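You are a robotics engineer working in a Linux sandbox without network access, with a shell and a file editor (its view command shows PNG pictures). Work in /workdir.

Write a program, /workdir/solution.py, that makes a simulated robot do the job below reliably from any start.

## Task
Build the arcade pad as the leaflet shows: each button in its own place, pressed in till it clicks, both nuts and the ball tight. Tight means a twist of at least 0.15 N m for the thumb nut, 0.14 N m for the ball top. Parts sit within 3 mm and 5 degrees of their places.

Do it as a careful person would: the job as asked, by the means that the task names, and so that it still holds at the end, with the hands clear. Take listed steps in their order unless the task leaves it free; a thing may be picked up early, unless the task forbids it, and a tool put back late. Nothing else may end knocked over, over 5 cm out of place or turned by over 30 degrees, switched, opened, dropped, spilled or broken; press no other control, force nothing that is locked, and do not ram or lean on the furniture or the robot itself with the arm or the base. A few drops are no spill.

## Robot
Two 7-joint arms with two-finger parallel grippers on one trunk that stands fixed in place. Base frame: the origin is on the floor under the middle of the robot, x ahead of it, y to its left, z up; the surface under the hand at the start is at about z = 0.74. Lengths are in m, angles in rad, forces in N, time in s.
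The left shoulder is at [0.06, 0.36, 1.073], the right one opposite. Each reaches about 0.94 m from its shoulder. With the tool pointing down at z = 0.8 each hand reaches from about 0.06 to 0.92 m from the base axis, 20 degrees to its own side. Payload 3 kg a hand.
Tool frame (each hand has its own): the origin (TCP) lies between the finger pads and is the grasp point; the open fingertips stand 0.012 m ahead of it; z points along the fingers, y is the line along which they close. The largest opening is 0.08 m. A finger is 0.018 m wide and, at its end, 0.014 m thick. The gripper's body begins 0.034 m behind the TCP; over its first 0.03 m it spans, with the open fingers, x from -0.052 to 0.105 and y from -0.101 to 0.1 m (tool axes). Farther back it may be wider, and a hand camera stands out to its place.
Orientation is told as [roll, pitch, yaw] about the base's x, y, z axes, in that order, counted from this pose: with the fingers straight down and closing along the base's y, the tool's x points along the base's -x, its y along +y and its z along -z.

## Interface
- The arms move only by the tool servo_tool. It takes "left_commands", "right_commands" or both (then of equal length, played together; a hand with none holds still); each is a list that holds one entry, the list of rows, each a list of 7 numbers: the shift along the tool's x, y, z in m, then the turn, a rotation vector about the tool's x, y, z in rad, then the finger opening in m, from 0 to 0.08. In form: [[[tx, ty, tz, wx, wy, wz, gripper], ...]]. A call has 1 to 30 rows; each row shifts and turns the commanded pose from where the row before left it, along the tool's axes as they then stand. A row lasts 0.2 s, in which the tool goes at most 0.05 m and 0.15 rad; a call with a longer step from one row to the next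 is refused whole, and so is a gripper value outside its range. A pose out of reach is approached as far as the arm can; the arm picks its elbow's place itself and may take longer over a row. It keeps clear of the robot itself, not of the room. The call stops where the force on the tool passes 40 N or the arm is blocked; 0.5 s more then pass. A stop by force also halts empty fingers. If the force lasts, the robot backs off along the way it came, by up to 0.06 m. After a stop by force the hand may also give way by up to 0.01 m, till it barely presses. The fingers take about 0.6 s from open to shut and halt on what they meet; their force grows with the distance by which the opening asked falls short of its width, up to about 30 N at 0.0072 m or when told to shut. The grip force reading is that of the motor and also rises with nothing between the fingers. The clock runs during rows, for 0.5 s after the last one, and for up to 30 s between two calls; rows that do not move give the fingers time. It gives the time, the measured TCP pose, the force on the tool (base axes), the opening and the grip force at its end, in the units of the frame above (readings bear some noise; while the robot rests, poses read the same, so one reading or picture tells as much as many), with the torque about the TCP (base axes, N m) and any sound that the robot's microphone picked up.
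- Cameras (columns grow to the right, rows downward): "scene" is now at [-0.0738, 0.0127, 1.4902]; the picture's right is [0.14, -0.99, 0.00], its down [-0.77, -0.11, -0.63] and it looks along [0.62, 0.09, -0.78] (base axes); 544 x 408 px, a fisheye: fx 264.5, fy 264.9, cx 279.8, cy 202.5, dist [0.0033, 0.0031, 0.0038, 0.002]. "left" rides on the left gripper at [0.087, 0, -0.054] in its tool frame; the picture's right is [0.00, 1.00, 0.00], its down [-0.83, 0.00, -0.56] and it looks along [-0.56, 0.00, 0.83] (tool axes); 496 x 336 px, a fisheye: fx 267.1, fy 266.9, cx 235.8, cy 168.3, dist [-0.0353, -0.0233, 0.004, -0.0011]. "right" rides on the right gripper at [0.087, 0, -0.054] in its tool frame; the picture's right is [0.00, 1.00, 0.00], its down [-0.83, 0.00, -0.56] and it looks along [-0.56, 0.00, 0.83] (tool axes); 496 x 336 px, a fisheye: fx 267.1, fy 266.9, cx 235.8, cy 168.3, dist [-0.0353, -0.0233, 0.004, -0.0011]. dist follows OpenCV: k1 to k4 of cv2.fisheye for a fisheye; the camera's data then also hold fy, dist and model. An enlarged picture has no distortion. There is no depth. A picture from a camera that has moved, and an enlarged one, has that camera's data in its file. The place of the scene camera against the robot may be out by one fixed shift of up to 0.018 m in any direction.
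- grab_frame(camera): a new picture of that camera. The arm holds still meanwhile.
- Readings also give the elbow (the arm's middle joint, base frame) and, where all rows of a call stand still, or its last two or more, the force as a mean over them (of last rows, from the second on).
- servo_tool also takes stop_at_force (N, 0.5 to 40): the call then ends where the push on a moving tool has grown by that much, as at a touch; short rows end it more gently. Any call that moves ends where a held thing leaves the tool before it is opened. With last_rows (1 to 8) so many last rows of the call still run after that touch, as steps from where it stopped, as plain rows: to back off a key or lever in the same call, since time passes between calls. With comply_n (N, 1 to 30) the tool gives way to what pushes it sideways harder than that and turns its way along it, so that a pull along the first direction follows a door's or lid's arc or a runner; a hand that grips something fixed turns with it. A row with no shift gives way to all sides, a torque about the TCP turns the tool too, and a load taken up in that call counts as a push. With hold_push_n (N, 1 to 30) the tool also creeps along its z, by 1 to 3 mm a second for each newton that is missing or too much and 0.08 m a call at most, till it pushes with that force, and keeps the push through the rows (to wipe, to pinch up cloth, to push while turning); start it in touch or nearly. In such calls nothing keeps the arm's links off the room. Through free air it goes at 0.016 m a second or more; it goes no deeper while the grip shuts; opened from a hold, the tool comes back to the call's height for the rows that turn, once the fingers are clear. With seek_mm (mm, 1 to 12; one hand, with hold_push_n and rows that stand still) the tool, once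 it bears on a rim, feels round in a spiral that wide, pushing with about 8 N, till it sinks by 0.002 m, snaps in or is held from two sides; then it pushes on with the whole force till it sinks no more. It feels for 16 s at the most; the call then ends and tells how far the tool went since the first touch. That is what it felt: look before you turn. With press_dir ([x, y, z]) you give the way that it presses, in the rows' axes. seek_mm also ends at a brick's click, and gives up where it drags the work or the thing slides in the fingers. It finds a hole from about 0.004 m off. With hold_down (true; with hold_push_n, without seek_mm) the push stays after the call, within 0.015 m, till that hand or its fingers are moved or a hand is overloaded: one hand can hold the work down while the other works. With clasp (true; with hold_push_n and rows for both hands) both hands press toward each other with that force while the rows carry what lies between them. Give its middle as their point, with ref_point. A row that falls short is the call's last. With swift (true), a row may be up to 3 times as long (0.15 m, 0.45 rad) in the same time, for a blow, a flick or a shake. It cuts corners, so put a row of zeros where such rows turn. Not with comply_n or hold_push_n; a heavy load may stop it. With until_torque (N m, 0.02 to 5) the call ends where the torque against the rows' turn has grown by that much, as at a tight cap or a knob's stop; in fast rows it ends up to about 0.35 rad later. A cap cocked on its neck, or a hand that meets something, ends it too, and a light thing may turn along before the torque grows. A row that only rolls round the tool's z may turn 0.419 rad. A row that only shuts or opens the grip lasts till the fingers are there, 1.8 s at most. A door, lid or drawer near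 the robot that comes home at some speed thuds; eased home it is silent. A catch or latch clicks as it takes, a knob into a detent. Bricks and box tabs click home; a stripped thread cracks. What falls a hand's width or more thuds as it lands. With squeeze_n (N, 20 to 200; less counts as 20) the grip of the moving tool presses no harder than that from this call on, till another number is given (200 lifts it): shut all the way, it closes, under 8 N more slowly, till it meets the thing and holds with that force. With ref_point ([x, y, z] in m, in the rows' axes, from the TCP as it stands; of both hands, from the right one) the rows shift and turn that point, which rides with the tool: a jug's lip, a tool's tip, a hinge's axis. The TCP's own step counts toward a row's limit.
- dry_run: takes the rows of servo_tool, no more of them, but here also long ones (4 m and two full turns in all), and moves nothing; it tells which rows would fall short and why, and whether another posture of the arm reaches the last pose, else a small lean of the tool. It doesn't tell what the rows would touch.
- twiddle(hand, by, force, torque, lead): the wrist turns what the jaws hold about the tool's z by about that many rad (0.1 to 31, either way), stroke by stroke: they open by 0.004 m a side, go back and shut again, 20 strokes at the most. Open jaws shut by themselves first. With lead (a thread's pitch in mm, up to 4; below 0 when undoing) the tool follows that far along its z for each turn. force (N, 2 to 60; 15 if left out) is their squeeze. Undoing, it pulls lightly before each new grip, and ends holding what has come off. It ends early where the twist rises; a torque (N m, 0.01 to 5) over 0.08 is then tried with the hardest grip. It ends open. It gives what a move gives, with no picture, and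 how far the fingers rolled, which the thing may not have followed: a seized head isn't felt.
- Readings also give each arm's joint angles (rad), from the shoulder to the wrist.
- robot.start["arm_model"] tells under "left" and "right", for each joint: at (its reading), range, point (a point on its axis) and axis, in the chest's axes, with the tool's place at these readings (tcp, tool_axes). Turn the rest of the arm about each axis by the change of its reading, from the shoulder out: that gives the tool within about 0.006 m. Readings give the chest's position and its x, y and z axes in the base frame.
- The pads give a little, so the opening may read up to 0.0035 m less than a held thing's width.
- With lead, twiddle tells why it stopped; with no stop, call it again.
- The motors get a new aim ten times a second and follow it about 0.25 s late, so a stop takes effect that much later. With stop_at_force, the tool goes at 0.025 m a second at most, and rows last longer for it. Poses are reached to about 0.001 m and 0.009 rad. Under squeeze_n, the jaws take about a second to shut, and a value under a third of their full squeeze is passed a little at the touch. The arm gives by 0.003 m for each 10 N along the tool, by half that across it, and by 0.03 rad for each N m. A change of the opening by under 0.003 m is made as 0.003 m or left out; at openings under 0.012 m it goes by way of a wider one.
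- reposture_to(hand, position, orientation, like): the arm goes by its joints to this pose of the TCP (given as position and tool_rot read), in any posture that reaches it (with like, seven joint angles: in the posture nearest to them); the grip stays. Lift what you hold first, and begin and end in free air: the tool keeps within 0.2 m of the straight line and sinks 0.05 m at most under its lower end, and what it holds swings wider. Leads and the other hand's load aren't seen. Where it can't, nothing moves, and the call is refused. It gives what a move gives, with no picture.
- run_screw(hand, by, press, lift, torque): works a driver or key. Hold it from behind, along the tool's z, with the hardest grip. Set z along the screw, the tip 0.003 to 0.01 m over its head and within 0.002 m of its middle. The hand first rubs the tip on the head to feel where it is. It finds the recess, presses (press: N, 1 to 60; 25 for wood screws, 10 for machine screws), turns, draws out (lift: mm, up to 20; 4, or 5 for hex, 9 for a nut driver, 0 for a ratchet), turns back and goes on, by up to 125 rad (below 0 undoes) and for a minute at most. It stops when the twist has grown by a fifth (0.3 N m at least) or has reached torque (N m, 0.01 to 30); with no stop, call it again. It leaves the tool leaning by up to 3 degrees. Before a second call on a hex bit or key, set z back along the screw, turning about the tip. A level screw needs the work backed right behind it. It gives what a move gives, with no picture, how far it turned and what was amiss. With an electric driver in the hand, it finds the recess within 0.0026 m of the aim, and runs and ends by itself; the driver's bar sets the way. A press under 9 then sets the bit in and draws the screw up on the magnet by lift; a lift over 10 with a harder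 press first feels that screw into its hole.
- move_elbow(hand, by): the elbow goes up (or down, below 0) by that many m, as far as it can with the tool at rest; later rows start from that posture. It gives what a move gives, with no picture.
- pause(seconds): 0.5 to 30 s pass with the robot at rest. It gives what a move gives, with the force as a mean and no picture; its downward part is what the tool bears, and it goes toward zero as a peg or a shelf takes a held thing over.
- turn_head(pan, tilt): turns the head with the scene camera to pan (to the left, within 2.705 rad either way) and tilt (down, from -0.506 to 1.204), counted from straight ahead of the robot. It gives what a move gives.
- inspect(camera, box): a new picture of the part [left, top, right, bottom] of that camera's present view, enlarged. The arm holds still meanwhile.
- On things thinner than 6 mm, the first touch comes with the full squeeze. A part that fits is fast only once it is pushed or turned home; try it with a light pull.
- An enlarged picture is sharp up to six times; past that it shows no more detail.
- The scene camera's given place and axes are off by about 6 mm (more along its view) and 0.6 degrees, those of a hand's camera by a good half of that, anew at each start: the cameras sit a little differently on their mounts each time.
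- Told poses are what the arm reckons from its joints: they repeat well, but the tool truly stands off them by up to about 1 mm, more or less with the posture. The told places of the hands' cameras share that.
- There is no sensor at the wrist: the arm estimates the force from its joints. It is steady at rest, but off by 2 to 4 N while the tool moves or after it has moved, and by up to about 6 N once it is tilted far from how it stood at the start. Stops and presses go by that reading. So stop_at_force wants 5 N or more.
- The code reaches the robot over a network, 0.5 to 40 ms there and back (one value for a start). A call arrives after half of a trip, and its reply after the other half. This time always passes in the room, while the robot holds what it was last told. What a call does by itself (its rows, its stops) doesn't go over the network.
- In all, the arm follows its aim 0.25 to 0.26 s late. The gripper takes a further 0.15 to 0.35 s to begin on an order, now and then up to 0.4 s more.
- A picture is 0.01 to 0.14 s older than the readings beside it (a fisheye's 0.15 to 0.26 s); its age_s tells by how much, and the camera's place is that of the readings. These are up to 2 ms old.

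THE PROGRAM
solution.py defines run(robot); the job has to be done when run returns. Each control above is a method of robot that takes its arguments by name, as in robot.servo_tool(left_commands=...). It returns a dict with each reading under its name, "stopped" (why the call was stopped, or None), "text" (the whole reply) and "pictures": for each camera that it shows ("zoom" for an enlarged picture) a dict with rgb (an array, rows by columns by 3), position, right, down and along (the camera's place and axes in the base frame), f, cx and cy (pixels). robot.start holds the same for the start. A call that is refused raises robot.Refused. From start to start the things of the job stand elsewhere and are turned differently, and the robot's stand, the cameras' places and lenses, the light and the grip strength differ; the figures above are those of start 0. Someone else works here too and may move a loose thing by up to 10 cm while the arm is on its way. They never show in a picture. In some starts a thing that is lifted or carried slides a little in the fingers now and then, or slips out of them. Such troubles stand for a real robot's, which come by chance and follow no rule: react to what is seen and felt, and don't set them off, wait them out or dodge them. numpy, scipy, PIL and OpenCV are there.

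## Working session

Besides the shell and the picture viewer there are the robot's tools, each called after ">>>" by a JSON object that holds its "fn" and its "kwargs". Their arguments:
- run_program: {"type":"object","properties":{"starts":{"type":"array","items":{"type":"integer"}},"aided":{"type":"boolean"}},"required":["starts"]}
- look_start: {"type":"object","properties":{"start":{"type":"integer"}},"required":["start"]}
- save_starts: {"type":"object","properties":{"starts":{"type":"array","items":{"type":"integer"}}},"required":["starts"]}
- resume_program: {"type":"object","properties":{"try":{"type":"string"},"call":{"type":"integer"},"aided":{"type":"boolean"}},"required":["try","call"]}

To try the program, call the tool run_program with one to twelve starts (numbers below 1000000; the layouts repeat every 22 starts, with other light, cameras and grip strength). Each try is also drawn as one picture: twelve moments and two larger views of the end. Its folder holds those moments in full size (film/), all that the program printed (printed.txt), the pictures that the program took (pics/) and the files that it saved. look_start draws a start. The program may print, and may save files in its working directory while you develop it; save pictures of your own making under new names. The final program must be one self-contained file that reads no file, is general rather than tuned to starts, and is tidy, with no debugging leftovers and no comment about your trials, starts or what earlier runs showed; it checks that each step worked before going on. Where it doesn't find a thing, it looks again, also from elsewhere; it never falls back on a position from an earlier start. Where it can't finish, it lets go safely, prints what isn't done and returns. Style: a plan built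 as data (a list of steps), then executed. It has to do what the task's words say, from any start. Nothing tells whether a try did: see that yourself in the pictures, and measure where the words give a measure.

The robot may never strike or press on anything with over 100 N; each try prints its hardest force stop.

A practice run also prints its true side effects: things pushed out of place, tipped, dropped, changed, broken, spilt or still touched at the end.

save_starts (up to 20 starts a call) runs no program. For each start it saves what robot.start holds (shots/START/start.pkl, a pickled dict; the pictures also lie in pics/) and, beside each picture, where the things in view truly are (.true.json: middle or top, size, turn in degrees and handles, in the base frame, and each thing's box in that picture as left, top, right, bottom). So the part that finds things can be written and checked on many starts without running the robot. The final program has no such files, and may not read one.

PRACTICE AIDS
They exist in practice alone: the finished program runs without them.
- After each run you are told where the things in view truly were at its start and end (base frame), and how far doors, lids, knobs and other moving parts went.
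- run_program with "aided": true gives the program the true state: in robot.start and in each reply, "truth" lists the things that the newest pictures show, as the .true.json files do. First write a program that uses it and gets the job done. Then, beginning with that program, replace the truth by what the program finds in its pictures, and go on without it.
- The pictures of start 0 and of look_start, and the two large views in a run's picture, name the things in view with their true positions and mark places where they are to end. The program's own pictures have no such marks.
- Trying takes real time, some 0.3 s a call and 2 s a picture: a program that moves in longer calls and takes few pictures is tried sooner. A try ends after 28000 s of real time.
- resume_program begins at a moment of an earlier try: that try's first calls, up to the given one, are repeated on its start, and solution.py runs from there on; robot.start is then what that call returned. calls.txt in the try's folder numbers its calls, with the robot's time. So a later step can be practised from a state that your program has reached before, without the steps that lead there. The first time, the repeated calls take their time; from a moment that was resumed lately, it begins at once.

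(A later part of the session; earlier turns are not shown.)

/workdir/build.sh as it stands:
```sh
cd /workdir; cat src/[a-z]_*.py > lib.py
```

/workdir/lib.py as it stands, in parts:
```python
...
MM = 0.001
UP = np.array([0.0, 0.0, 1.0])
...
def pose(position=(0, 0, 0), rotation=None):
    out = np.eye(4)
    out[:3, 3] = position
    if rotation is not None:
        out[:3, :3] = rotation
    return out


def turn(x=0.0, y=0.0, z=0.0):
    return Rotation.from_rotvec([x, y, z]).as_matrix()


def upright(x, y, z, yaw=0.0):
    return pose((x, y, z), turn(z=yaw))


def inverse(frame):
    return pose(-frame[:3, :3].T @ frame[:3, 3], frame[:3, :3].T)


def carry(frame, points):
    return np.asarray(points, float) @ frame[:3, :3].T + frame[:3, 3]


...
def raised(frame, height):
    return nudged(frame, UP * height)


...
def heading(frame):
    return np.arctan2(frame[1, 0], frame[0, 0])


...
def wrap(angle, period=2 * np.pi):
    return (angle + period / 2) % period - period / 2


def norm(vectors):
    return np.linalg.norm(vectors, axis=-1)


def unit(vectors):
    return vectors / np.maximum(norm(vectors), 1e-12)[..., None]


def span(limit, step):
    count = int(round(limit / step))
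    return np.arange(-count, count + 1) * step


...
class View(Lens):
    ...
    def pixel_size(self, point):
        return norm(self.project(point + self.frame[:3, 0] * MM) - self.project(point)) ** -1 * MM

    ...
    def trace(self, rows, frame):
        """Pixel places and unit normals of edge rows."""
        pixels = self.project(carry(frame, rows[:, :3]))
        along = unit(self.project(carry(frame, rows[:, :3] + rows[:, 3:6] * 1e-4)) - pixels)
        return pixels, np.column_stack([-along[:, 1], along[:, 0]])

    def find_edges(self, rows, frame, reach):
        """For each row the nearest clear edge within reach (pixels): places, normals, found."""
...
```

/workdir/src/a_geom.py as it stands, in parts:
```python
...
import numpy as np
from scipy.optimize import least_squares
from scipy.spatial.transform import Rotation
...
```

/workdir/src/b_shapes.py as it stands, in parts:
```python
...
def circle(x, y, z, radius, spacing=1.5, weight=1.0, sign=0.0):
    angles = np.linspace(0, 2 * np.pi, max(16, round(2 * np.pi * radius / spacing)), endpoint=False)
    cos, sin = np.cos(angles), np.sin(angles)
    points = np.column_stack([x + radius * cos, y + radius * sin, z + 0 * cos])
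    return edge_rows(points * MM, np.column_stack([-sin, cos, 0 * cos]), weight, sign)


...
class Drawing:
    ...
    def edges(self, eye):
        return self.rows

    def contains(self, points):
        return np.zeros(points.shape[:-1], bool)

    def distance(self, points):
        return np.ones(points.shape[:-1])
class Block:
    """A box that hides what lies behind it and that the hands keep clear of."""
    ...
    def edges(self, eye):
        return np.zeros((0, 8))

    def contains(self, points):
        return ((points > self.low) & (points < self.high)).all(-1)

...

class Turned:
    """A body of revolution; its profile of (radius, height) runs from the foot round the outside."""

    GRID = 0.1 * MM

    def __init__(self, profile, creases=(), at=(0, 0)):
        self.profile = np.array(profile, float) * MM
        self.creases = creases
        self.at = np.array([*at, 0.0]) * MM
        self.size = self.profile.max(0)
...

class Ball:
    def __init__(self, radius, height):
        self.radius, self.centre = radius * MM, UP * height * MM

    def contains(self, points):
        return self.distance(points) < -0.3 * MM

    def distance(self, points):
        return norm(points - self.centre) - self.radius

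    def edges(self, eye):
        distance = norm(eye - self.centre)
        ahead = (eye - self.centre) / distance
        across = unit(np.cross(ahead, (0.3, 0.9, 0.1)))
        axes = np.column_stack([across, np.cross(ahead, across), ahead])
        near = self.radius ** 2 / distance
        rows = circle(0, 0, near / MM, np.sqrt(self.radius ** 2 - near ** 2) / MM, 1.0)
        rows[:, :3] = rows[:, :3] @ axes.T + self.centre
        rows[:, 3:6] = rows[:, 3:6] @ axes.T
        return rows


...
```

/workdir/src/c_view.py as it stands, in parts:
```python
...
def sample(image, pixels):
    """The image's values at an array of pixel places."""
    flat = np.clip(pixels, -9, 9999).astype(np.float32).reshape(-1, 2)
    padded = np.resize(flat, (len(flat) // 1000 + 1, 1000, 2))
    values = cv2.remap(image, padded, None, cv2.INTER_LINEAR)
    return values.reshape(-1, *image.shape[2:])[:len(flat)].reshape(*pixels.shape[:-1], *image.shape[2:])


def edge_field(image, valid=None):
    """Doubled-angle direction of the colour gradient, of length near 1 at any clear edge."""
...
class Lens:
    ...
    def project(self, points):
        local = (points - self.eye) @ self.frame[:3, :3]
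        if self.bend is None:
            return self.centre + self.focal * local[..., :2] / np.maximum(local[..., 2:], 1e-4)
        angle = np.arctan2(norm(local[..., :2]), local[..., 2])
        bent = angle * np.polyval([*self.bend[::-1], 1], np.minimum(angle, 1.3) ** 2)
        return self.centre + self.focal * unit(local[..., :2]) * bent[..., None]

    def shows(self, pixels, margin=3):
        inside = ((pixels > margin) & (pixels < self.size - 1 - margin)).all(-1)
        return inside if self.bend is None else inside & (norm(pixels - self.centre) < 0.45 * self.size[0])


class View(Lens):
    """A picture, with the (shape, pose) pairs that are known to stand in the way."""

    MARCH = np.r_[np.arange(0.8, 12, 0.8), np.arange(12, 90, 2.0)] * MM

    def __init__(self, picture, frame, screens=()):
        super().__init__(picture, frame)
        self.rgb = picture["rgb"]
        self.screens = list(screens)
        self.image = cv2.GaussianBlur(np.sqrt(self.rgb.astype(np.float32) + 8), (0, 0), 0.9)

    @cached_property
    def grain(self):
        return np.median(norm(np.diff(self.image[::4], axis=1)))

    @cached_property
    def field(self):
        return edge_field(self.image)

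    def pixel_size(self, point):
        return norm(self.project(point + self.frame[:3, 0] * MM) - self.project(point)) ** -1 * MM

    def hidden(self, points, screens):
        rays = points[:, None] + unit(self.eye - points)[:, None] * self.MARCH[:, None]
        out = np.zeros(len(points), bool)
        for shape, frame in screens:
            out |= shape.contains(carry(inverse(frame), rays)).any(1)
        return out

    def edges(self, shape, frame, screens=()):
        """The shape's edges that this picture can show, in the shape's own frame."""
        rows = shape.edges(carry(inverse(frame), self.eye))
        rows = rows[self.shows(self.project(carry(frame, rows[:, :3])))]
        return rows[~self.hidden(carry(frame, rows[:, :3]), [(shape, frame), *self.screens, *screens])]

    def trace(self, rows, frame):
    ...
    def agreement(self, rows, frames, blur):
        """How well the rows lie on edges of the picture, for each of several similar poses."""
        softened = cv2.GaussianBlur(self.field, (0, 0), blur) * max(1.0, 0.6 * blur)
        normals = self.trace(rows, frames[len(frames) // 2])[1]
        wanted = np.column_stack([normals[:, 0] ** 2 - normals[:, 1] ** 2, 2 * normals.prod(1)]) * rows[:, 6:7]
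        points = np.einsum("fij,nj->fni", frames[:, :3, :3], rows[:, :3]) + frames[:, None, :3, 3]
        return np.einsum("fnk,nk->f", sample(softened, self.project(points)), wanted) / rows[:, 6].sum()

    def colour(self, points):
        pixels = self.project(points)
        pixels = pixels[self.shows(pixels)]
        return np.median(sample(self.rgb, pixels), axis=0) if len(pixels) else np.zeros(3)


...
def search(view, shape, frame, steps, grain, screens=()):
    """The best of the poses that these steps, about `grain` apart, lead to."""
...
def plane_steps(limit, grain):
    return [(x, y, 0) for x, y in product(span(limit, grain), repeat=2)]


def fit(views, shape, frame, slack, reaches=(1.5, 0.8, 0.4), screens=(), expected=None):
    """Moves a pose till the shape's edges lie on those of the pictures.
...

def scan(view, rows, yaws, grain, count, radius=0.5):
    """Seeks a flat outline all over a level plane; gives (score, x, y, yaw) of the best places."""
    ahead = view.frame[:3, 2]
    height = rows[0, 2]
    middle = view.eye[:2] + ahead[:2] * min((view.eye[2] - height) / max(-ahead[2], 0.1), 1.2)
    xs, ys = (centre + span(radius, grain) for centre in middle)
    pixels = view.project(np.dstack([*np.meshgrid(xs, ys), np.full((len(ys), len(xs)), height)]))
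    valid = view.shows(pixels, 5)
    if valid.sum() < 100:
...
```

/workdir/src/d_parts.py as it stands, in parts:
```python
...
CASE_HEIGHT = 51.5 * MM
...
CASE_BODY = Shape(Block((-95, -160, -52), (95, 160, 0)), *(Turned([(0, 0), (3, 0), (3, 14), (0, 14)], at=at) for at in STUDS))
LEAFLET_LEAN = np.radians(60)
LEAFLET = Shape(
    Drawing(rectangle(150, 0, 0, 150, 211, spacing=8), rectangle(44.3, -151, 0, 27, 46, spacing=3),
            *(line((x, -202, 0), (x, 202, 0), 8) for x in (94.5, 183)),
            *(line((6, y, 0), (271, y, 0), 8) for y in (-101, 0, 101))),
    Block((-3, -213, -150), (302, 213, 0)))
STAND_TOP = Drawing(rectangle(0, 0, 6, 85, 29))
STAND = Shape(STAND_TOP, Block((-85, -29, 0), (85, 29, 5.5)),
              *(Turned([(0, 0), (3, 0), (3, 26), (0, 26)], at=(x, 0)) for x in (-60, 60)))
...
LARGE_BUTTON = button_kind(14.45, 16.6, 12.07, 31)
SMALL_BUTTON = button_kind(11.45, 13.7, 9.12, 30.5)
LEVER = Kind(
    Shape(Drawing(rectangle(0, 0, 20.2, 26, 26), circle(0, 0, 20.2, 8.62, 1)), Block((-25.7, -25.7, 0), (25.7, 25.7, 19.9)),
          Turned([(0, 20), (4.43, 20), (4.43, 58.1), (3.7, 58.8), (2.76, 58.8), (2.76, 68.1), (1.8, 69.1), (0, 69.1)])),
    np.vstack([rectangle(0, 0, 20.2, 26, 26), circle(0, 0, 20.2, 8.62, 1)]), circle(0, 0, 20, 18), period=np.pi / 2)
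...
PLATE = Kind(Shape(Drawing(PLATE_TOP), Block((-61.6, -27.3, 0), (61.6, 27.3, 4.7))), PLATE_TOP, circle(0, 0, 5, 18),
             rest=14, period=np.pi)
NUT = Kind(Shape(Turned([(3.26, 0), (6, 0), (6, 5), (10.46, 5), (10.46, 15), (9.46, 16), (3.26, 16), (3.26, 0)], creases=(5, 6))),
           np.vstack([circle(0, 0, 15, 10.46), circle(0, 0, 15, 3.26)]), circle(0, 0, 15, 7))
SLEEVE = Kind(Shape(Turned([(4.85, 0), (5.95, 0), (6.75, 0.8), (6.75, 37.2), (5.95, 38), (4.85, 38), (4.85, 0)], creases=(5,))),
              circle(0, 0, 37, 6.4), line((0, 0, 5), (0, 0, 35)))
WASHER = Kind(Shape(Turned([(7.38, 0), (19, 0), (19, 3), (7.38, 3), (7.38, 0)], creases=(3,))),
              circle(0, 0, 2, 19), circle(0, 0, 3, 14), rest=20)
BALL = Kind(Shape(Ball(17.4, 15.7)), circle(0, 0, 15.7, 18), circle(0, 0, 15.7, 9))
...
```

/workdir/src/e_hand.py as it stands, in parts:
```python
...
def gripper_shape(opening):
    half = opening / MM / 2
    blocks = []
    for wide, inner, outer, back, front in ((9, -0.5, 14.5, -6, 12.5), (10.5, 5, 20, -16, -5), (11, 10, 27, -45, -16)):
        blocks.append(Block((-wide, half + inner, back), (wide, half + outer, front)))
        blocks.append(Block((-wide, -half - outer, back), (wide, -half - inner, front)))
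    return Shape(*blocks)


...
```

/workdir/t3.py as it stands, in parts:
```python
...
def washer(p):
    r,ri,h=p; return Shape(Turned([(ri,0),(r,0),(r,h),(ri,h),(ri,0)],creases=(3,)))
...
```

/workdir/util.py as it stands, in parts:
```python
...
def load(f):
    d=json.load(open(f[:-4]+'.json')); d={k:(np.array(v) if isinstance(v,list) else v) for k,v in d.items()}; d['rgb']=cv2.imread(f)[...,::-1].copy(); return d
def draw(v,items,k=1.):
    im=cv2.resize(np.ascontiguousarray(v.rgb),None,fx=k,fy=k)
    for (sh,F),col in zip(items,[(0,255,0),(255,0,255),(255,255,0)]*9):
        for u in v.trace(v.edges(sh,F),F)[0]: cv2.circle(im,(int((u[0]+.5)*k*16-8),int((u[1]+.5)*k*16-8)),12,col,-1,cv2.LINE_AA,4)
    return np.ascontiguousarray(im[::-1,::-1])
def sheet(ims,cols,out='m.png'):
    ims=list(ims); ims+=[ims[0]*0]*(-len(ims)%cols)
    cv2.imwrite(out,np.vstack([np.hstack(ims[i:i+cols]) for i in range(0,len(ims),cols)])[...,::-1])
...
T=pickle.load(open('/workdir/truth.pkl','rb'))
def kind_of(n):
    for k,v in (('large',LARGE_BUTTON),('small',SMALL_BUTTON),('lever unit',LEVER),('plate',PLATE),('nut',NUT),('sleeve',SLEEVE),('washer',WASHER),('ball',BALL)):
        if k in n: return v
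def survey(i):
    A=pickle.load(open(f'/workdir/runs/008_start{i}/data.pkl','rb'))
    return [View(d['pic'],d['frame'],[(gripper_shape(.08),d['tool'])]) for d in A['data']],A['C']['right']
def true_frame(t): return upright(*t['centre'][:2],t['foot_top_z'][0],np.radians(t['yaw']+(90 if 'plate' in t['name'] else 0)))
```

```bash
cd /workdir && python - <<'E'
s=open('src/b_shapes.py').read()
s=s.replace('''    def contains(self, points):
        return np.zeros(points.shape[:-1], bool)

    def distance''','''    def hides(self, points, eye):
        return np.zeros(len(points), bool)

    def distance''')
s=s.replace('''    def contains(self, points):
        return ((points > self.low) & (points < self.high)).all(-1)
''','''    def hides(self, points, eye):
        ray = eye - points + 1e-9
        low, high = (self.low - points) / ray, (self.high - points) / ray
        return np.maximum(low, high).min(1).clip(None, 1) > np.minimum(low, high).max(1).clip(0) + 0.003
''')
s=s.replace('''class Turned:
''','''class Rounded:
    """A small body that hides what lies shortly behind it."""

    MARCH = np.r_[np.arange(0.8, 12, 0.8), np.arange(12, 90, 2.0)] * MM

    def hides(self, points, eye):
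        hidden = self.distance(points) < self.MARCH[-1]
        near = points[hidden]
        hidden[hidden] = self.contains(near[:, None] + unit(eye - near)[:, None] * self.MARCH[:, None]).any(1)
        return hidden


class Turned(Rounded):
''')
s=s.replace('class Ball:','class Ball(Rounded):')
s=s.replace('''    def contains(self, points):
        return np.any([piece.contains(points) for piece in self.pieces], axis=0)
''','''    def hides(self, points, eye):
        return np.any([piece.hides(points, eye) for piece in self.pieces], axis=0)
''')
open('src/b_shapes.py','w').write(s)
s=open('src/c_view.py').read()
s=s.replace('''    MARCH = np.r_[np.arange(0.8, 12, 0.8), np.arange(12, 90, 2.0)] * MM

''','')
s=s.replace('''    def hidden(self, points, screens):
        rays = points[:, None] + unit(self.eye - points)[:, None] * self.MARCH[:, None]
        out = np.zeros(len(points), bool)
        for shape, frame in screens:
            out |= shape.contains(carry(inverse(frame), rays)).any(1)
        return out
''','''    def sees(self, points, screens=()):
        seen = self.shows(self.project(points))
        for shape, frame in [*self.screens, *screens]:
            back = inverse(frame)
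            seen[seen] = ~shape.hides(carry(back, points[seen]), carry(back, self.eye))
        return seen
''')
s=s.replace('''        rows = rows[self.shows(self.project(carry(frame, rows[:, :3])))]
        return rows[~self.hidden(carry(frame, rows[:, :3]), [(shape, frame), *self.screens, *screens])]
''','''        return rows[self.sees(carry(frame, rows[:, :3]), [(shape, frame), *screens])]
''')
s=s.replace('''    def colour(self, points):
        pixels = self.project(points)
        pixels = pixels[self.shows(pixels)]
        return np.median(sample(self.rgb, pixels), axis=0) if len(pixels) else np.zeros(3)
''','''    @cached_property
    def grey(self):
        """The colour of the light, taken from the bright and nearly colourless part of the picture."""
        pixels = self.rgb[::6, ::6].reshape(-1, 3) + 1.0
        pixels = pixels[pixels.min(1) >= np.percentile(pixels.min(1), 50)]
        return np.percentile(pixels, 30, axis=0)

    def colour(self, points):
        """Hue (degrees), saturation and brightness against the table."""
        rgb = (np.median(sample(self.rgb, self.project(points)), axis=0) + 1) / self.grey
        return cv2.cvtColor(rgb.astype(np.float32)[None, None], cv2.COLOR_RGB2HSV)[0, 0]
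''')
i=s.index('def scan(')
s=s[:i]+'''class Plan:
    """What a view shows of a level plane round a point, as a map of edges seen from above."""

    def __init__(self, view, middle, radius, grain, screens=()):
        self.grain = grain
        self.grid = np.dstack(np.meshgrid(*(at + span(radius, grain) for at in middle[:2]), middle[2]))
        coarse = self.grid[::3, ::3]
        valid = view.sees(coarse.reshape(-1, 3), screens).reshape(coarse.shape[:2])
        valid = np.kron(valid, np.ones((3, 3), np.uint8))[:len(self.grid), :len(self.grid)]
        left, top, width, depth = cv2.boundingRect(valid)
        self.grid, self.valid = (layer[top:top + depth, left:left + width] for layer in (self.grid, valid > 0))
        if self.valid.any():
            self.field = edge_field(sample(view.image, view.project(self.grid)), self.valid)

    def scan(self, rows, yaws, count):
        """Seeks a flat outline; gives the best places as (score, pose) pairs."""
        if not self.valid.any():
            return []
        half = int(norm(rows[:, :2]).max() / self.grain) + 2
        best, best_yaw = np.full(self.valid.shape, -1.0), np.zeros(self.valid.shape)
        for yaw in yaws:
            cells = np.round(rows[:, :2] @ turn(z=yaw)[:2, :2].T / self.grain).astype(int) + half
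            doubled = 2 * (np.arctan2(rows[:, 4], rows[:, 3]) + yaw)
            score = 0
            for channel, values in enumerate((-np.cos(doubled), -np.sin(doubled))):
                kernel = np.zeros((2 * half + 1,) * 2, np.float32)
                np.add.at(kernel, (cells[:, 1], cells[:, 0]), values * rows[:, 6] / rows[:, 6].sum())
                score = score + cv2.filter2D(self.field[..., channel], -1, kernel, borderType=cv2.BORDER_CONSTANT)
            best_yaw[score > best] = yaw
            best = np.maximum(best, score)
        places = []
        for _ in range(count):
            cell = np.unravel_index(best.argmax(), best.shape)
            places.append((best[cell], upright(*self.grid[cell] - UP * rows[0, 2], best_yaw[cell])))
            cv2.circle(best, (int(cell[1]), int(cell[0])), half // 2 + 3, -1.0, -1)
        return places


'''
open('src/c_view.py','w').write(s)
s=open('src/e_hand.py').read()
s=s.replace('''    blocks = []
    for wide''','''    blocks = [Block((-21, -101, -100), (21, 101, -34))]
    for wide''')
open('src/e_hand.py','w').write(s)
E
cat > src/f_bench.py <<'E'
# ---------------------------------------------------------------- what stands where

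COLOURS = {"red": (2, 12), "orange": (24, 9), "yellow": (48, 9), "brass": (42, 14), "green": (128, 30), "blue": (220, 25)}


def has_colour(name, hue, saturation, brightness):
    if name in COLOURS:
        return saturation > 0.3 and abs(wrap(hue - COLOURS[name][0], 360)) < COLOURS[name][1]
    return saturation < 0.2 and {"white": brightness > 0.9, "grey": brightness > 0.3, "black": brightness < 0.65}[name]


@dataclass(eq=False)
class Part:
    name: str
    kind: Kind
    colour: str
    frame: np.ndarray = None    # where it lies loose; None while it is not known
    seat: np.ndarray = None     # where it sits once built in, in the case's frame


def likeness(views, kind, colour, frame, screens):
    """From 0 to 1: how well the views that show this place agree with such a part standing there."""
    scores, coloured = [], False
    for view in views:
        rows = view.edges(kind.shape, frame, screens)
        painted = carry(frame, kind.painted[:, :3])
        painted = painted[view.sees(painted, screens)]
        if len(painted) > len(kind.painted) / 2 and len(rows) > 20:
            scores.append(view.agreement(rows, frame[None], 0.7)[0])
            coloured = coloured or has_colour(colour, *view.colour(painted))
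    return (np.mean(scores) + np.max(scores)) / 2 if coloured else 0.0


def settle(views, kind, frame, screens, within=4 * MM):
    """The exact pose of a part that stands about here."""
    nearest = max(views, key=lambda view: len(view.edges(kind.shape, frame, screens)) / norm(view.eye - frame[:3, 3]))
    frame = search(nearest, kind.shape, frame, plane_steps(within, MM), MM, screens)
    slack = (3 * MM, 3 * MM, 0.3 * MM, 0, 0, 0.1 if kind.period else 0)
    return fit(views, kind.shape, frame, slack, (2, 1.2, 0.7), screens).frame


class Bench:
    def __init__(self, case, parts):
        self.case, self.parts = case, parts
        self.furniture = {}

    @property
    def table(self):
        return self.case[2, 3] - CASE_HEIGHT

    @property
    def fixtures(self):
        return [(CASE_BODY, self.case), *self.furniture.items()]

    def loose(self, but=None):
        return [part for part in self.parts if part.frame is not None and part is not but]

    def note_leaflet(self, view):
        guess = self.case @ pose((0.24, 0, 4 * MM - CASE_HEIGHT), turn(y=-LEAFLET_LEAN))
        steps = [(x, y, 0, 0, 0, yaw) for x, y, yaw in product(span(0.08, 0.005), span(0.22, 0.005), span(0.3, 0.03))]
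        found = fit([view], LEAFLET, search(view, LEAFLET, guess, steps, 0.005), (0.01, 0.01, MM, 0, 0, 0.05), (6, 4, 2))
        self.furniture[LEAFLET] = found.frame

    def note_stand(self, views, washer):
        views = [view for view in views if view.sees(washer[None, :3, 3])[0]]
        guesses = [upright(*washer[:2, 3], self.table, yaw) for yaw in np.arange(0, np.pi, 0.03)]
        self.furniture[STAND] = max(guesses, key=lambda guess: sum(
            view.agreement(STAND_TOP.rows, guess[None], 1.5)[0] for view in views))

    def identify(self, views, middle, radius):
        """Gives a place to each missing part that the views show within a square round a point."""
        missing = [part for part in self.parts if part.frame is None and part.seat is None]
        for kind in (LARGE_BUTTON, SMALL_BUTTON, NUT, WASHER, PLATE, LEVER, BALL, SLEEVE):
            wanted = [part for part in missing if part.kind is kind]
            if not wanted:
                continue
            level = self.table + kind.rest * MM + kind.outline[0, 2]
            yaws = np.arange(0, kind.period, 0.05) if kind.period else [0.0]
            hints = [hint for view in views for hint in
                     Plan(view, (*middle[:2], level), radius, 1.5 * MM, self.fixtures).scan(kind.outline, yaws, len(wanted) + 8)]
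            places = []
            for score, frame in sorted(hints, key=lambda hint: -hint[0]):
                if score > 0.25 and self.is_vacant(frame) and all(norm(frame[:2, 3] - other[:2, 3]) > 5 * MM for other in places):
                    places.append(frame)
            offers = []
            for frame in places[:4 * len(wanted) + 8]:
                near = [view for view in views if view.sees(raised(frame, kind.outline[0, 2])[None, :3, 3], self.fixtures)[0]]
                frame = settle(near, kind, frame, self.fixtures) if near else frame
                rating = {colour: likeness(near, kind, colour, frame, self.fixtures) for colour in {part.colour for part in wanted}}
                offers += [(rating[part.colour], part, frame) for part in wanted]
            for score, part, frame in sorted(offers, key=lambda offer: -offer[0]):
                if score > 0.5 and part.frame is None and self.is_vacant(frame):
                    part.frame = frame
                    part.score = score
                elif score > 0.3 and self.is_vacant(frame): part.rival = max(getattr(part,'rival',0),score)

    def is_vacant(self, frame):
        return all(norm(frame[:2, 3] - part.frame[:2, 3]) > 25 * MM for part in self.loose())


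E
sh build.sh; cat > t9.py <<'E'
from util import *
import time,sys
def kit():
    return [Part('lever unit',LEVER,'grey'),Part('lever plate',PLATE,'grey'),Part('thumb nut',NUT,'brass'),Part('thumb nut',NUT,'brass'),
     *[Part(f'small {c} pushbutton',SMALL_BUTTON,c) for c in ('white','white','orange')],*[Part(f'large {c} pushbutton',LARGE_BUTTON,c) for c in ('red','yellow','green','blue') for _ in (0,1)],
     Part('shaft sleeve',SLEEVE,'red'),Part('dust washer',WASHER,'black'),Part('ball top',BALL,'red')]
if __name__=='__main__':
  W={}
  for i in range(11):
    V,c=survey(i); t=time.time(); B=Bench(c,kit()); B.note_leaflet(V[8]); B.identify(V[:8],c[:3,3],.62)
    w=[p for p in B.parts if p.kind is WASHER][0]; B.note_stand(V[:8],w.frame)
    err=[min(norm(p.frame[:2,3]-t['centre'][:2])*1000 if p.frame is not None else 999 for p in B.parts if p.name==t['name']) for t in T[i]]
    print(i,round(time.time()-t),'missing',[p.name for p in B.parts if p.frame is None],'err',np.max(err).round(1),'low',[(p.name,round(p.score,2)) for p in B.loose() if p.score<.7],'rival',{(p.name,round(p.rival,2)) for p in B.parts if getattr(p,'rival',0)>.4},np.degrees(heading(B.furniture[STAND])).round())
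    W[i]=dict(case=c,leaflet=B.furniture[LEAFLET],stand=B.furniture[STAND],frames=[p.frame for p in B.parts])
  pickle.dump(W,open('worlds.pkl','wb'))
E
python t9.py
```

```text
0 29 missing [] err 1.7 low [('lever unit', np.float64(0.7)), ('small white pushbutton', np.float64(0.68)), ('small white pushbutton', np.float64(0.68))] rival {('large yellow pushbutton', np.float64(0.89)), ('large blue pushbutton', np.float64(0.82)), ('small orange pushbutton', np.float64(0.55)), ('large green pushbutton', np.float64(0.81)), ('large yellow pushbutton', np.float64(0.61)), ('thumb nut', np.float64(0.87)), ('small white pushbutton', np.float64(0.68)), ('large red pushbutton', np.float64(0.84)), ('large red pushbutton', np.float64(0.78)), ('small white pushbutton', np.float64(0.65))} 0.0
1 31 missing [] err 591.3 low [('lever unit', np.float64(0.69))] rival {('large yellow pushbutton', np.float64(0.41)), ('large red pushbutton', np.float64(0.85)), ('large blue pushbutton', np.float64(0.82)), ('small white pushbutton', np.float64(0.77)), ('large red pushbutton', np.float64(0.87)), ('large green pushbutton', np.float64(0.74)), ('thumb nut', np.float64(0.83)), ('small white pushbutton', np.float64(0.76)), ('large yellow pushbutton', np.float64(0.83))} 0.0
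2 30 missing [] err 796.8 low [('lever unit', np.float64(0.66)), ('small white pushbutton', np.float64(0.64))] rival {('large green pushbutton', np.float64(0.75)), ('large red pushbutton', np.float64(0.89)), ('thumb nut', np.float64(0.8)), ('large red pushbutton', np.float64(0.91)), ('small white pushbutton', np.float64(0.64)), ('large yellow pushbutton', np.float64(0.75)), ('large blue pushbutton', np.float64(0.77)), ('large yellow pushbutton', np.float64(0.85))} 179.0
3 23 missing ['thumb nut'] err 116.5 low [('lever unit', np.float64(0.51)), ('small white pushbutton', np.float64(0.68))] rival {('large blue pushbutton', np.float64(0.89)), ('large green pushbutton', np.float64(0.83)), ('large yellow pushbutton', np.float64(0.84)), ('large yellow pushbutton', np.float64(0.71)), ('large red pushbutton', np.float64(0.82)), ('small white pushbutton', np.float64(0.68)), ('dust washer', np.float64(0.45)), ('large red pushbutton', np.float64(0.88))} 21.0
4 30 missing [] err 2.2 low [('lever unit', np.float64(0.55)), ('small white pushbutton', np.float64(0.67)), ('large blue pushbutton', np.float64(0.68))] rival {('small white pushbutton', np.float64(0.67)), ('large blue pushbutton', np.float64(0.68)), ('small orange pushbutton', np.float64(0.46)), ('large red pushbutton', np.float64(0.7)), ('large yellow pushbutton', np.float64(0.86)), ('large yellow pushbutton', np.float64(0.55)), ('thumb nut', np.float64(0.83)), ('large green pushbutton', np.float64(0.84)), ('large red pushbutton', np.float64(0.82)), ('ball top', np.float64(0.45)), ('large blue pushbutton', np.float64(0.41)), ('thumb nut', np.float64(0.56)), ('small white pushbutton', np.float64(0.63))} 2.0
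5 30 missing [] err 3.0 low [('lever unit', np.float64(0.6)), ('small white pushbutton', np.float64(0.63))] rival {('thumb nut', np.float64(0.88)), ('large red pushbutton', np.float64(0.8)), ('large blue pushbutton', np.float64(0.84)), ('large yellow pushbutton', np.float64(0.86)), ('large green pushbutton', np.float64(0.84)), ('large red pushbutton', np.float64(0.84)), ('thumb nut', np.float64(0.43)), ('large yellow pushbutton', np.float64(0.79)), ('lever unit', np.float64(0.49)), ('small white pushbutton', np.float64(0.63))} 0.0
6 30 missing [] err 1.7 low [('lever unit', np.float64(0.68)), ('small white pushbutton', np.float64(0.63))] rival {('large green pushbutton', np.float64(0.8)), ('thumb nut', np.float64(0.86)), ('large red pushbutton', np.float64(0.81)), ('large yellow pushbutton', np.float64(0.88)), ('thumb nut', np.float64(0.52)), ('large blue pushbutton', np.float64(0.46)), ('large yellow pushbutton', np.float64(0.75)), ('large red pushbutton', np.float64(0.84)), ('small orange pushbutton', np.float64(0.49)), ('large blue pushbutton', np.float64(0.85)), ('small white pushbutton', np.float64(0.63))} 177.0
7 32 missing [] err 2.3 low [('lever unit', np.float64(0.53))] rival {('thumb nut', np.float64(0.45)), ('large yellow pushbutton', np.float64(0.81)), ('large green pushbutton', np.float64(0.8)), ('small white pushbutton', np.float64(0.72)), ('large red pushbutton', np.float64(0.74)), ('large blue pushbutton', np.float64(0.83)), ('small white pushbutton', np.float64(0.68)), ('large red pushbutton', np.float64(0.86)), ('large yellow pushbutton', np.float64(0.67)), ('thumb nut', np.float64(0.89)), ('large blue pushbutton', np.float64(0.41))} 170.0
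8 31 missing ['thumb nut', 'thumb nut'] err 999.0 low [] rival {('large green pushbutton', np.float64(0.85)), ('large blue pushbutton', np.float64(0.82)), ('ball top', np.float64(0.4)), ('large red pushbutton', np.float64(0.81)), ('small white pushbutton', np.float64(0.79)), ('lever plate', np.float64(0.44)), ('large yellow pushbutton', np.float64(0.7)), ('large red pushbutton', np.float64(0.8)), ('small white pushbutton', np.float64(0.71)), ('large yellow pushbutton', np.float64(0.92))} 175.0
9 30 missing [] err 1.8 low [('lever unit', np.float64(0.66)), ('small white pushbutton', np.float64(0.69)), ('small white pushbutton', np.float64(0.63))] rival {('thumb nut', np.float64(0.53)), ('large yellow pushbutton', np.float64(0.79)), ('large green pushbutton', np.float64(0.81)), ('small orange pushbutton', np.float64(0.75)), ('large blue pushbutton', np.float64(0.79)), ('large yellow pushbutton', np.float64(0.65)), ('large red pushbutton', np.float64(0.86)), ('thumb nut', np.float64(0.89)), ('large red pushbutton', np.float64(0.69)), ('small white pushbutton', np.float64(0.63))} 170.0
10 28 missing [] err 2.0 low [('lever unit', np.float64(0.67)), ('small white pushbutton', np.float64(0.63))] rival {('large yellow pushbutton', np.float64(0.81)), ('lever plate', np.float64(0.41)), ('large yellow pushbutton', np.float64(0.75)), ('large blue pushbutton', np.float64(0.84)), ('small white pushbutton', np.float64(0.62)), ('large red pushbutton', np.float64(0.82)), ('thumb nut', np.float64(0.85)), ('large green pushbutton', np.float64(0.78)), ('large red pushbutton', np.float64(0.88)), ('small white pushbutton', np.float64(0.63))} 167.0
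```

```bash
cd /workdir && cat > t10.py <<'E'
from t9 import *
W=pickle.load(open('worlds.pkl','rb')); ims=[]
for i in (1,2,3,8):
    V,c=survey(i); K=kit(); fx=[(CASE_BODY,c),(LEAFLET,W[i]['leaflet'])]
    for t in T[i]:
        e=[(norm(f[:2,3]-t['centre'][:2]),f[:2,3]) for p,f in zip(K,W[i]['frames']) if p.name==t['name'] and f is not None]
        if not e or min(x[0] for x in e)>.004:
            F=true_frame(t); k=kind_of(t['name']); print(i,t['name'],t['centre'],e,[p.name for p,f in zip(K,W[i]['frames']) if f is not None and norm(f[:2,3]-F[:2,3])<.03])
            for v in V:
                if v.sees(raised(F,.015)[None,:3,3],fx)[0]:
                    G=settle([v],k,F,fx); rows=v.edges(k.shape,G,fx); print('   ',len(rows),v.agreement(rows,G[None],.7),v.colour(carry(G,k.painted[:,:3])))
                    x,y=np.clip(v.project(raised(F,.01)[:3,3]).astype(int),30,465); ims.append(cv2.resize(v.rgb[y-30:y+30,x-30:x+30][::-1,::-1].copy(),None,fx=3,fy=3,interpolation=cv2.INTER_CUBIC))
sheet(ims,8)
E
python t10.py
```

```text
1 ball top [0.549, 0.375, 0.756] [(np.float64(0.5912694956884195), array([ 0.631, -0.211]))] ['large red pushbutton']
    109 [0.978] [2.362 0.706 1.052]
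1 large red pushbutton [0.632, -0.211, 0.755] [(np.float64(0.16475278179176206), array([ 0.51 , -0.321])), (np.float64(0.5921539445804206), array([0.548, 0.375]))] ['ball top']
    147 [0.827] [2.412 0.692 1.105]
    215 [0.838] [2.373 0.696 1.042]
    206 [0.865] [2.058 0.708 1.235]
    198 [0.859] [1.746 0.673 1.239]
    206 [0.86] [3.041 0.7   1.129]
2 ball top [0.628, 0.439, 0.756] [(np.float64(0.7967906689954335), array([ 0.81 , -0.337]))] ['large red pushbutton']
    109 [0.965] [3.026 0.753 1.013]
2 large red pushbutton [0.81, -0.337, 0.755] [(np.float64(0.7976374329767887), array([0.627, 0.439])), (np.float64(0.4668245797487032), array([0.527, 0.034]))] ['ball top']
    118 [0.799] [222.942   0.149   0.008]
    214 [0.83] [2.676 0.719 1.042]
    191 [0.902] [2.569 0.733 1.159]
3 thumb nut [0.567, 0.423, 0.748] [(np.float64(0.11647816274565723), array([0.601, 0.535]))] []
    185 [0.734] [81.671  0.155  1.515]
    192 [0.829] [63.553  0.398  1.317]
8 thumb nut [0.589, 0.526, 0.748] [] ['small white pushbutton']
    188 [0.918] [42.05   0.719  0.961]
    158 [0.795] [49.53   0.09   1.362]
8 thumb nut [0.502, 0.588, 0.748] [] ['small white pushbutton']
    184 [0.781] [53.143  0.09   1.413]
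8 small white pushbutton [0.734, -0.094, 0.755] [(np.float64(0.7162311706083577), array([0.502, 0.584])), (np.float64(0.6350840582436711), array([0.587, 0.524]))] []
    194 [0.703] [35.753  0.033  1.49 ]
    186 [0.728] [314.11    0.016   1.521]
    97 [0.667] [269.63    0.023   0.006]
    190 [0.587] [35.065  0.032  1.259]
    105 [0.748] [316.863   0.006   1.203]
```

View /workdir/m.png

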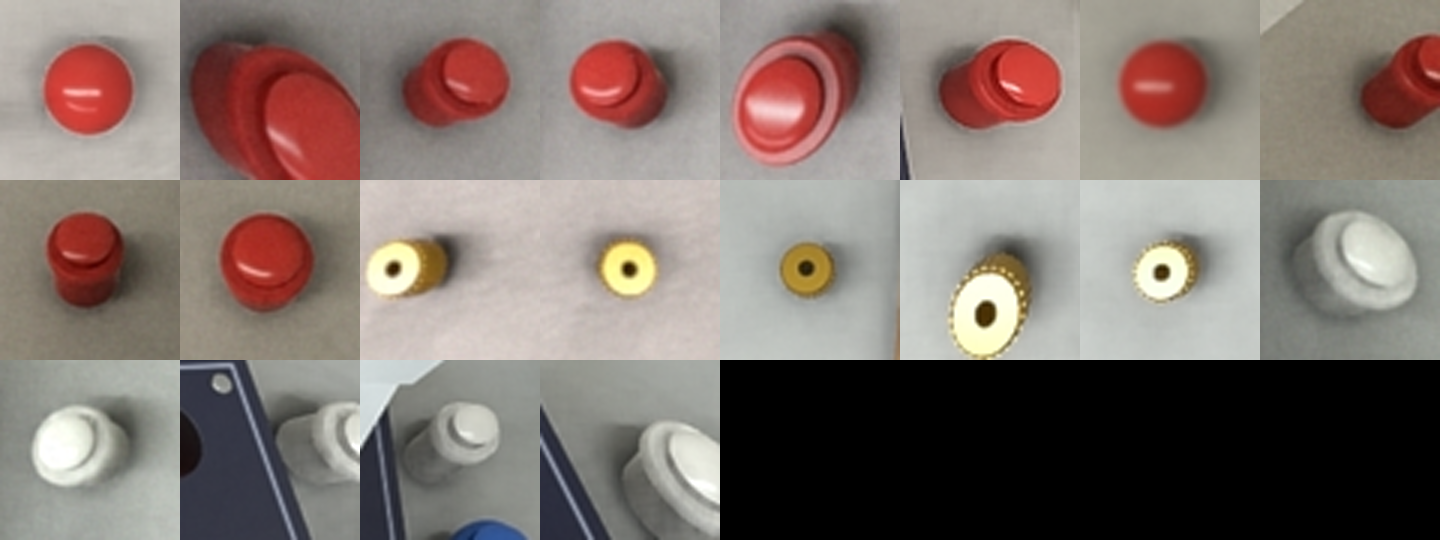

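```bash
cd /workdir && python - <<'E'
s=open('src/a_geom.py').read()
s=s.replace('import least_squares','import least_squares, linear_sum_assignment')
open('src/a_geom.py','w').write(s)
s=open('src/c_view.py').read()
s=s.replace('''        """Hue (degrees), saturation and brightness against the table."""
        rgb = (np.median(sample(self.rgb, self.project(points)), axis=0) + 1) / self.grey
        return cv2.cvtColor(rgb.astype(np.float32)[None, None], cv2.COLOR_RGB2HSV)[0, 0]
''','''        """Hue (degrees), saturation and brightness against the table, leaving out glare."""
        rgb = (sample(self.rgb, self.project(points)) + 1.0) / self.grey
        rgb = rgb[np.argsort(-rgb.min(1) / rgb.max(1))[len(rgb) // 2:]]
        return cv2.cvtColor(np.median(rgb, axis=0).astype(np.float32)[None, None], cv2.COLOR_RGB2HSV)[0, 0]
''')
s=s.replace('''        valid = view.sees(coarse.reshape(-1, 3), screens).reshape(coarse.shape[:2])
''','''        valid = norm(coarse - view.eye) < 0.5
        valid[valid] = view.sees(coarse[valid], screens)
''')
open('src/c_view.py','w').write(s)
s=open('src/d_parts.py').read()
s=s.replace("circle(0, 0, 15, 3.26)]), circle(0, 0, 15, 7))","circle(0, 0, 15, 3.26)]), circle(0, 0, 12, 9.3))")
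open('src/d_parts.py','w').write(s)
s=open('src/f_bench.py').read()
i=s.index('    def identify(')
s=s[:i]+'''    def hints(self, views, kind, middle, radius, count):
        """The likeliest vacant places for a part of this kind within a square round a point."""
        level = self.table + kind.rest * MM + kind.outline[0, 2]
        yaws = np.arange(0, kind.period, 0.05) if kind.period else [0.0]
        plans = [Plan(view, (*middle[:2], level), radius, 1.5 * MM, self.fixtures) for view in views]
        places = []
        for score, frame in sorted((hint for plan in plans for hint in plan.scan(kind.outline, yaws, count)), key=lambda hint: -hint[0]):
            if score > 0.25 and self.is_vacant(frame) and all(norm(frame[:2, 3] - other[:2, 3]) > 5 * MM for other in places):
                places.append(frame)
        return places[:count]

    def identify(self, views, middle, radius):
        """Gives a place to each missing part that the views show."""
        missing = [part for part in self.parts if part.frame is None and part.seat is None]
        spots, offers = [], {}
        for kind in dict.fromkeys(part.kind for part in missing):
            wanted = [part for part in missing if part.kind is kind]
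            for frame in self.hints(views, kind, middle, radius, 3 + len(missing)):
                near = [view for view in views if view.sees(raised(frame, kind.outline[0, 2])[None, :3, 3], self.fixtures)[0]]
                if not near:
                    continue
                frame = settle(near, kind, frame, self.fixtures)
                rating = {colour: likeness(near, kind, colour, frame, self.fixtures) for colour in {part.colour for part in wanted}}
                if max(rating.values()) < RECOGNISED:
                    continue
                spot = next((i for i, other in enumerate(spots) if norm(other - frame[:2, 3]) < 25 * MM), len(spots))
                spots[spot:spot + 1] = spots[spot:spot + 1] or [frame[:2, 3]]
                for part in wanted:
                    if rating[part.colour] > offers.get((part, spot), (RECOGNISED,))[0]:
                        offers[part, spot] = rating[part.colour], frame
        scores = [[offers.get((part, spot), (0,))[0] for spot in range(len(spots))] for part in missing]
        for row, spot in zip(*linear_sum_assignment(np.reshape(scores, (len(missing), len(spots))), maximize=True)):
            missing[row].frame = offers.get((missing[row], spot), (0, None))[1]
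        self.scores=np.array(scores)

    def is_vacant(self, frame):
        return all(norm(frame[:2, 3] - part.frame[:2, 3]) > 25 * MM for part in self.loose())


'''
s=s.replace('COLOURS = {','RECOGNISED = 0.45\nCOLOURS = {')
open('src/f_bench.py','w').write(s)
s=open('t9.py').read()
i=s.index("    print(i,round"); j=s.index("    W[i]")
s=s[:i]+'''    S=B.scores; r,cc=linear_sum_assignment(S,maximize=True); 
    print(i,round(time.time()-t),'missing',[p.name for p in B.parts if p.frame is None],'err',np.max(err).round(1),'low',[(B.parts[a].name[:11],float(round(S[a,b],2))) for a,b in zip(r,cc) if S[a,b]<.62],
     'rival',{(B.parts[a].name[:11],B.parts[list(cc).index(k)].name[:11] if k in cc else None,float(round(S[a,k]-S[a,b],2))) for a,b in zip(r,cc) for k in range(S.shape[1]) if S[a,k]>S[a,b]-.12 and (k not in cc or B.parts[list(cc).index(k)].name!=B.parts[a].name)})
'''+s[j:]
open('t9.py','w').write(s)
E
sh build.sh; python t9.py
```

```text
0 27 missing [] err 1.7 low [] rival {('large red p', 'ball top', -0.05), ('small white', 'thumb nut', -0.03), ('large red p', 'ball top', -0.12), ('ball top', 'large red p', 0.01), ('ball top', 'large red p', -0.09)}
1 28 missing [] err 1.5 low [] rival {('ball top', 'large red p', -0.07), ('large red p', 'ball top', -0.03), ('large red p', 'ball top', 0.02), ('small white', 'thumb nut', -0.06), ('small white', 'thumb nut', -0.01)}
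2 28 missing [] err 1.3 low [] rival {('large red p', 'ball top', 0.0), ('large yello', 'thumb nut', -0.1), ('ball top', 'large red p', -0.09), ('large red p', 'ball top', 0.03)}
3 26 missing [] err 1.6 low [('lever unit', 0.51)] rival {('large red p', 'ball top', -0.07), ('ball top', 'large red p', -0.03), ('large red p', 'ball top', -0.08), ('ball top', 'large red p', -0.01)}
4 21 missing [] err 2.2 low [('lever unit', 0.55)] rival {('ball top', 'large red p', 0.04), ('ball top', 'large red p', -0.03), ('small white', 'thumb nut', -0.08), ('small white', 'thumb nut', -0.04)}
5 21 missing [] err 3.0 low [('lever unit', 0.6)] rival {('ball top', 'large red p', -0.09), ('ball top', 'large red p', -0.03), ('large red p', 'ball top', -0.04), ('large yello', 'thumb nut', -0.07), ('large red p', 'ball top', -0.08), ('large yello', 'thumb nut', -0.12)}
6 21 missing ['small white pushbutton'] err 1.7 low [] rival {('large red p', 'small orang', 0.02), ('large green', 'large yello', 0.05), ('dust washer', 'shaft sleev', 0.0), ('large yello', 'large red p', 0.0), ('ball top', 'dust washer', 0.0), ('large red p', 'dust washer', -0.04), ('large red p', 'small orang', 0.0), ('large blue ', 'large green', 0.0), ('ball top', 'large red p', -0.08), ('shaft sleev', 'large blue ', 0.0), ('ball top', 'small orang', -0.08), ('large blue ', 'large green', 0.08), ('large green', 'large yello', 0.0), ('large yello', 'large red p', 0.03), ('large red p', 'dust washer', -0.03), ('small orang', 'small white', 0.0)}
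7 21 missing [] err 1.9 low [('lever unit', 0.53)] rival {('ball top', 'large red p', -0.06), ('ball top', 'large red p', -0.04), ('small white', 'thumb nut', -0.04)}
8 21 missing [] err 2.5 low [] rival {('large red p', 'ball top', -0.07), ('small white', 'thumb nut', 0.14), ('small white', 'thumb nut', 0.17), ('small white', 'thumb nut', -0.06), ('ball top', 'large red p', -0.06), ('large red p', 'ball top', -0.01), ('ball top', 'large red p', -0.01), ('small white', 'thumb nut', -0.09)}
9 20 missing [] err 1.8 low [] rival {('ball top', 'large red p', -0.03), ('lever unit', 'dust washer', -0.08), ('ball top', 'large red p', -0.04)}
10 20 missing [] err 2.0 low [] rival {('large red p', 'ball top', -0.07), ('ball top', 'large red p', -0.05), ('large yello', 'thumb nut', -0.06), ('ball top', 'large red p', -0.03), ('large red p', 'ball top', -0.08), ('small white', 'thumb nut', -0.01)}
```

```bash
cd /workdir && cat > t10.py <<'E'
from t9 import *
import collections
W=pickle.load(open('worlds.pkl','rb')); R=collections.defaultdict(list)
def peaky(v,rows,F):
    px,n=v.trace(rows,F); st=np.arange(-4,4.1,1.)
    pr=sample(v.image,px[:,None]+n[:,None]*st[:,None]); g=norm(pr[:,2:]-pr[:,:-2])
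    mid=g[:,2:5].max(1); side=np.minimum(g[:,0],g[:,6])
    return np.average(np.clip((mid-side)/(mid+.15+2*v.grain),0,1),weights=rows[:,6])
for i in range(11):
    V,c=survey(i); K=kit(); fx=[(CASE_BODY,c),(LEAFLET,W[i]['leaflet'])]
    for p,F in zip(K,W[i]['frames']):
        if F is None: continue
        for nm,k in {'large red':(('btn',LARGE_BUTTON),('ball',BALL)),'ball top':(('btn',LARGE_BUTTON),('ball',BALL)),'thumb nut':(('nut',NUT),('sm',SMALL_BUTTON)),'small whi':(('nut',NUT),('sm',SMALL_BUTTON)),'lever uni':(('l',LEVER),),'lever pla':(('l',PLATE),)}.get(p.name[:9],()):
            near=[v for v in V if v.sees(raised(F,.02)[None,:3,3],fx)[0]]; G=settle(near,k,F,fx); o=[]
            for v in near:
                rows=v.edges(k.shape,G,fx)
                if len(rows)>20:
                    pl,n,ok=v.find_edges(rows,G,2); miss=norm(pl-v.trace(rows,G)[0])
                    o.append((v.agreement(rows,G[None],.7)[0],np.average(ok&(miss<1),weights=rows[:,6]),peaky(v,rows,G)))
            R[p.name[:9],nm].append(np.mean(o,0))
for k,a in R.items(): print(k,*[np.percentile(np.array(a)[:,j],[0,10,50,90,100]).round(2) for j in range(3)])
E
python t10.py
```

```text
('lever uni', 'l') [0.51 0.52 0.65 0.69 0.69] [0.57 0.74 0.81 0.89 0.9 ] [0.73 0.75 0.78 0.82 0.83]
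('lever pla', 'l') [0.68 0.74 0.83 0.89 0.9 ] [0.58 0.65 0.81 0.86 0.92] [0.81 0.81 0.86 0.89 0.9 ]
('thumb nut', 'nut') [0.75 0.78 0.86 0.89 0.9 ] [0.66 0.7  0.82 0.87 0.91] [0.6  0.63 0.71 0.73 0.78]
('thumb nut', 'sm') [0.33 0.45 0.62 0.87 0.87] [0.24 0.26 0.37 0.53 0.64] [0.48 0.5  0.56 0.62 0.66]
('small whi', 'nut') [0.15 0.22 0.4  0.56 0.63] [0.36 0.38 0.44 0.56 0.61] [0.42 0.45 0.52 0.61 0.63]
('small whi', 'sm') [0.49 0.63 0.68 0.79 0.82] [0.5  0.64 0.78 0.88 0.97] [0.54 0.64 0.67 0.69 0.73]
('large red', 'btn') [0.77 0.78 0.85 0.9  0.9 ] [0.48 0.74 0.79 0.96 0.98] [0.55 0.6  0.64 0.7  0.71]
('large red', 'ball') [0.73 0.78 0.85 0.91 0.95] [0.43 0.46 0.57 0.79 0.99] [0.41 0.61 0.67 0.73 0.74]
('ball top', 'btn') [0.53 0.65 0.75 0.87 0.91] [0.38 0.44 0.48 0.6  0.61] [0.49 0.58 0.6  0.63 0.64]
('ball top', 'ball') [0.81 0.83 0.92 0.97 0.98] [0.45 0.52 0.61 0.72 0.76] [0.62 0.63 0.72 0.8  0.82]
```

```bash
cd /workdir && python - <<'E'
s=open('src/f_bench.py').read()
s=s.replace('''            scores.append(view.agreement(rows, frame[None], 0.7)[0])
''','''            blur = max(0.7, 0.2 * MM / view.pixel_size(frame[:3, 3]))
            sharp = fit([view], kind.shape, frame, (0.3 * MM,) * 3 + (0,) * 3, (1,), screens).support
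            scores.append((view.agreement(rows, frame[None], blur)[0] + sharp) / 2)
''')
s=s.replace('''        missing = [part for part in self.parts if part.frame is None and part.seat is None]
        spots''','''        missing = self.missing()
        spots''')
s=s.replace('''        self.scores=np.array(scores)
''','''        if len(missing)>15: self.scores=np.array(scores)
        if 0 < len(self.missing()) < len(missing):
            self.identify(views, middle, radius)
''')
s=s.replace('''    def note_leaflet''','''    def missing(self):
        return [part for part in self.parts if part.frame is None and part.seat is None]

    def note_leaflet''')
s=s.replace("3 + len(missing)","6 + len(missing)")
open('src/f_bench.py','w').write(s)
s=open('t9.py').read()
s=s.replace("if S[a,k]>S[a,b]-.12 and","if S[a,b]>0 and S[a,k]>S[a,b]-.08 and")
open('t9.py','w').write(s)
E
sh build.sh; python t9.py
```

```text
0 25 missing [] err 1.7 low [] rival {('ball top', 'large red p', -0.05)}
1 29 missing [] err 1.5 low [] rival {('ball top', 'large red p', 0.12)}
2 33 missing [] err 1.3 low [('small white', 0.59)] rival {('ball top', 'large red p', -0.01), ('ball top', 'large red p', 0.01)}
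3 30 missing [] err 1.6 low [] rival {('ball top', 'large red p', 0.04)}
4 32 missing [] err 2.2 low [] rival {('ball top', 'large red p', -0.05), ('ball top', 'large red p', 0.05)}
5 31 missing [] err 3.0 low [('shaft sleev', 0.62)] rival {('ball top', 'large red p', -0.04)}
6 32 missing ['small white pushbutton'] err 1.7 low [] rival {('large blue ', 'large green', 0.0), ('large yello', 'large red p', 0.0), ('ball top', 'small orang', -0.01), ('dust washer', 'shaft sleev', 0.0), ('large red p', 'small orang', 0.0), ('large blue ', 'large green', 0.07), ('small orang', 'small white', 0.0), ('shaft sleev', 'large blue ', 0.0), ('ball top', 'large red p', -0.04), ('large green', 'large yello', 0.0), ('large yello', 'large red p', 0.11), ('ball top', 'dust washer', 0.0), ('large red p', 'small orang', 0.02)}
7 32 missing [] err 1.9 low [] rival {('ball top', 'large red p', 0.01)}
8 33 missing [] err 2.5 low [] rival {('ball top', 'large red p', 0.03), ('small white', 'thumb nut', -0.07)}
9 33 missing [] err 1.8 low [] rival {('ball top', 'large red p', -0.02), ('ball top', 'large red p', 0.03)}
10 32 missing [] err 2.0 low [] rival {('ball top', 'large red p', 0.11), ('ball top', 'large red p', 0.08)}
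```

```bash
cd /workdir && cat > t10.py <<'E'
from t9 import *
W=pickle.load(open('worlds.pkl','rb'))
V,c=survey(6); K=kit()
sheet([draw(v,[(p.kind.shape,F) for p,F in zip(K,W[6]['frames']) if F is not None and p.kind in (SMALL_BUTTON,)],.8) for v in V[:8]],4)
E
python t10.py
```

```text
(no output)
```

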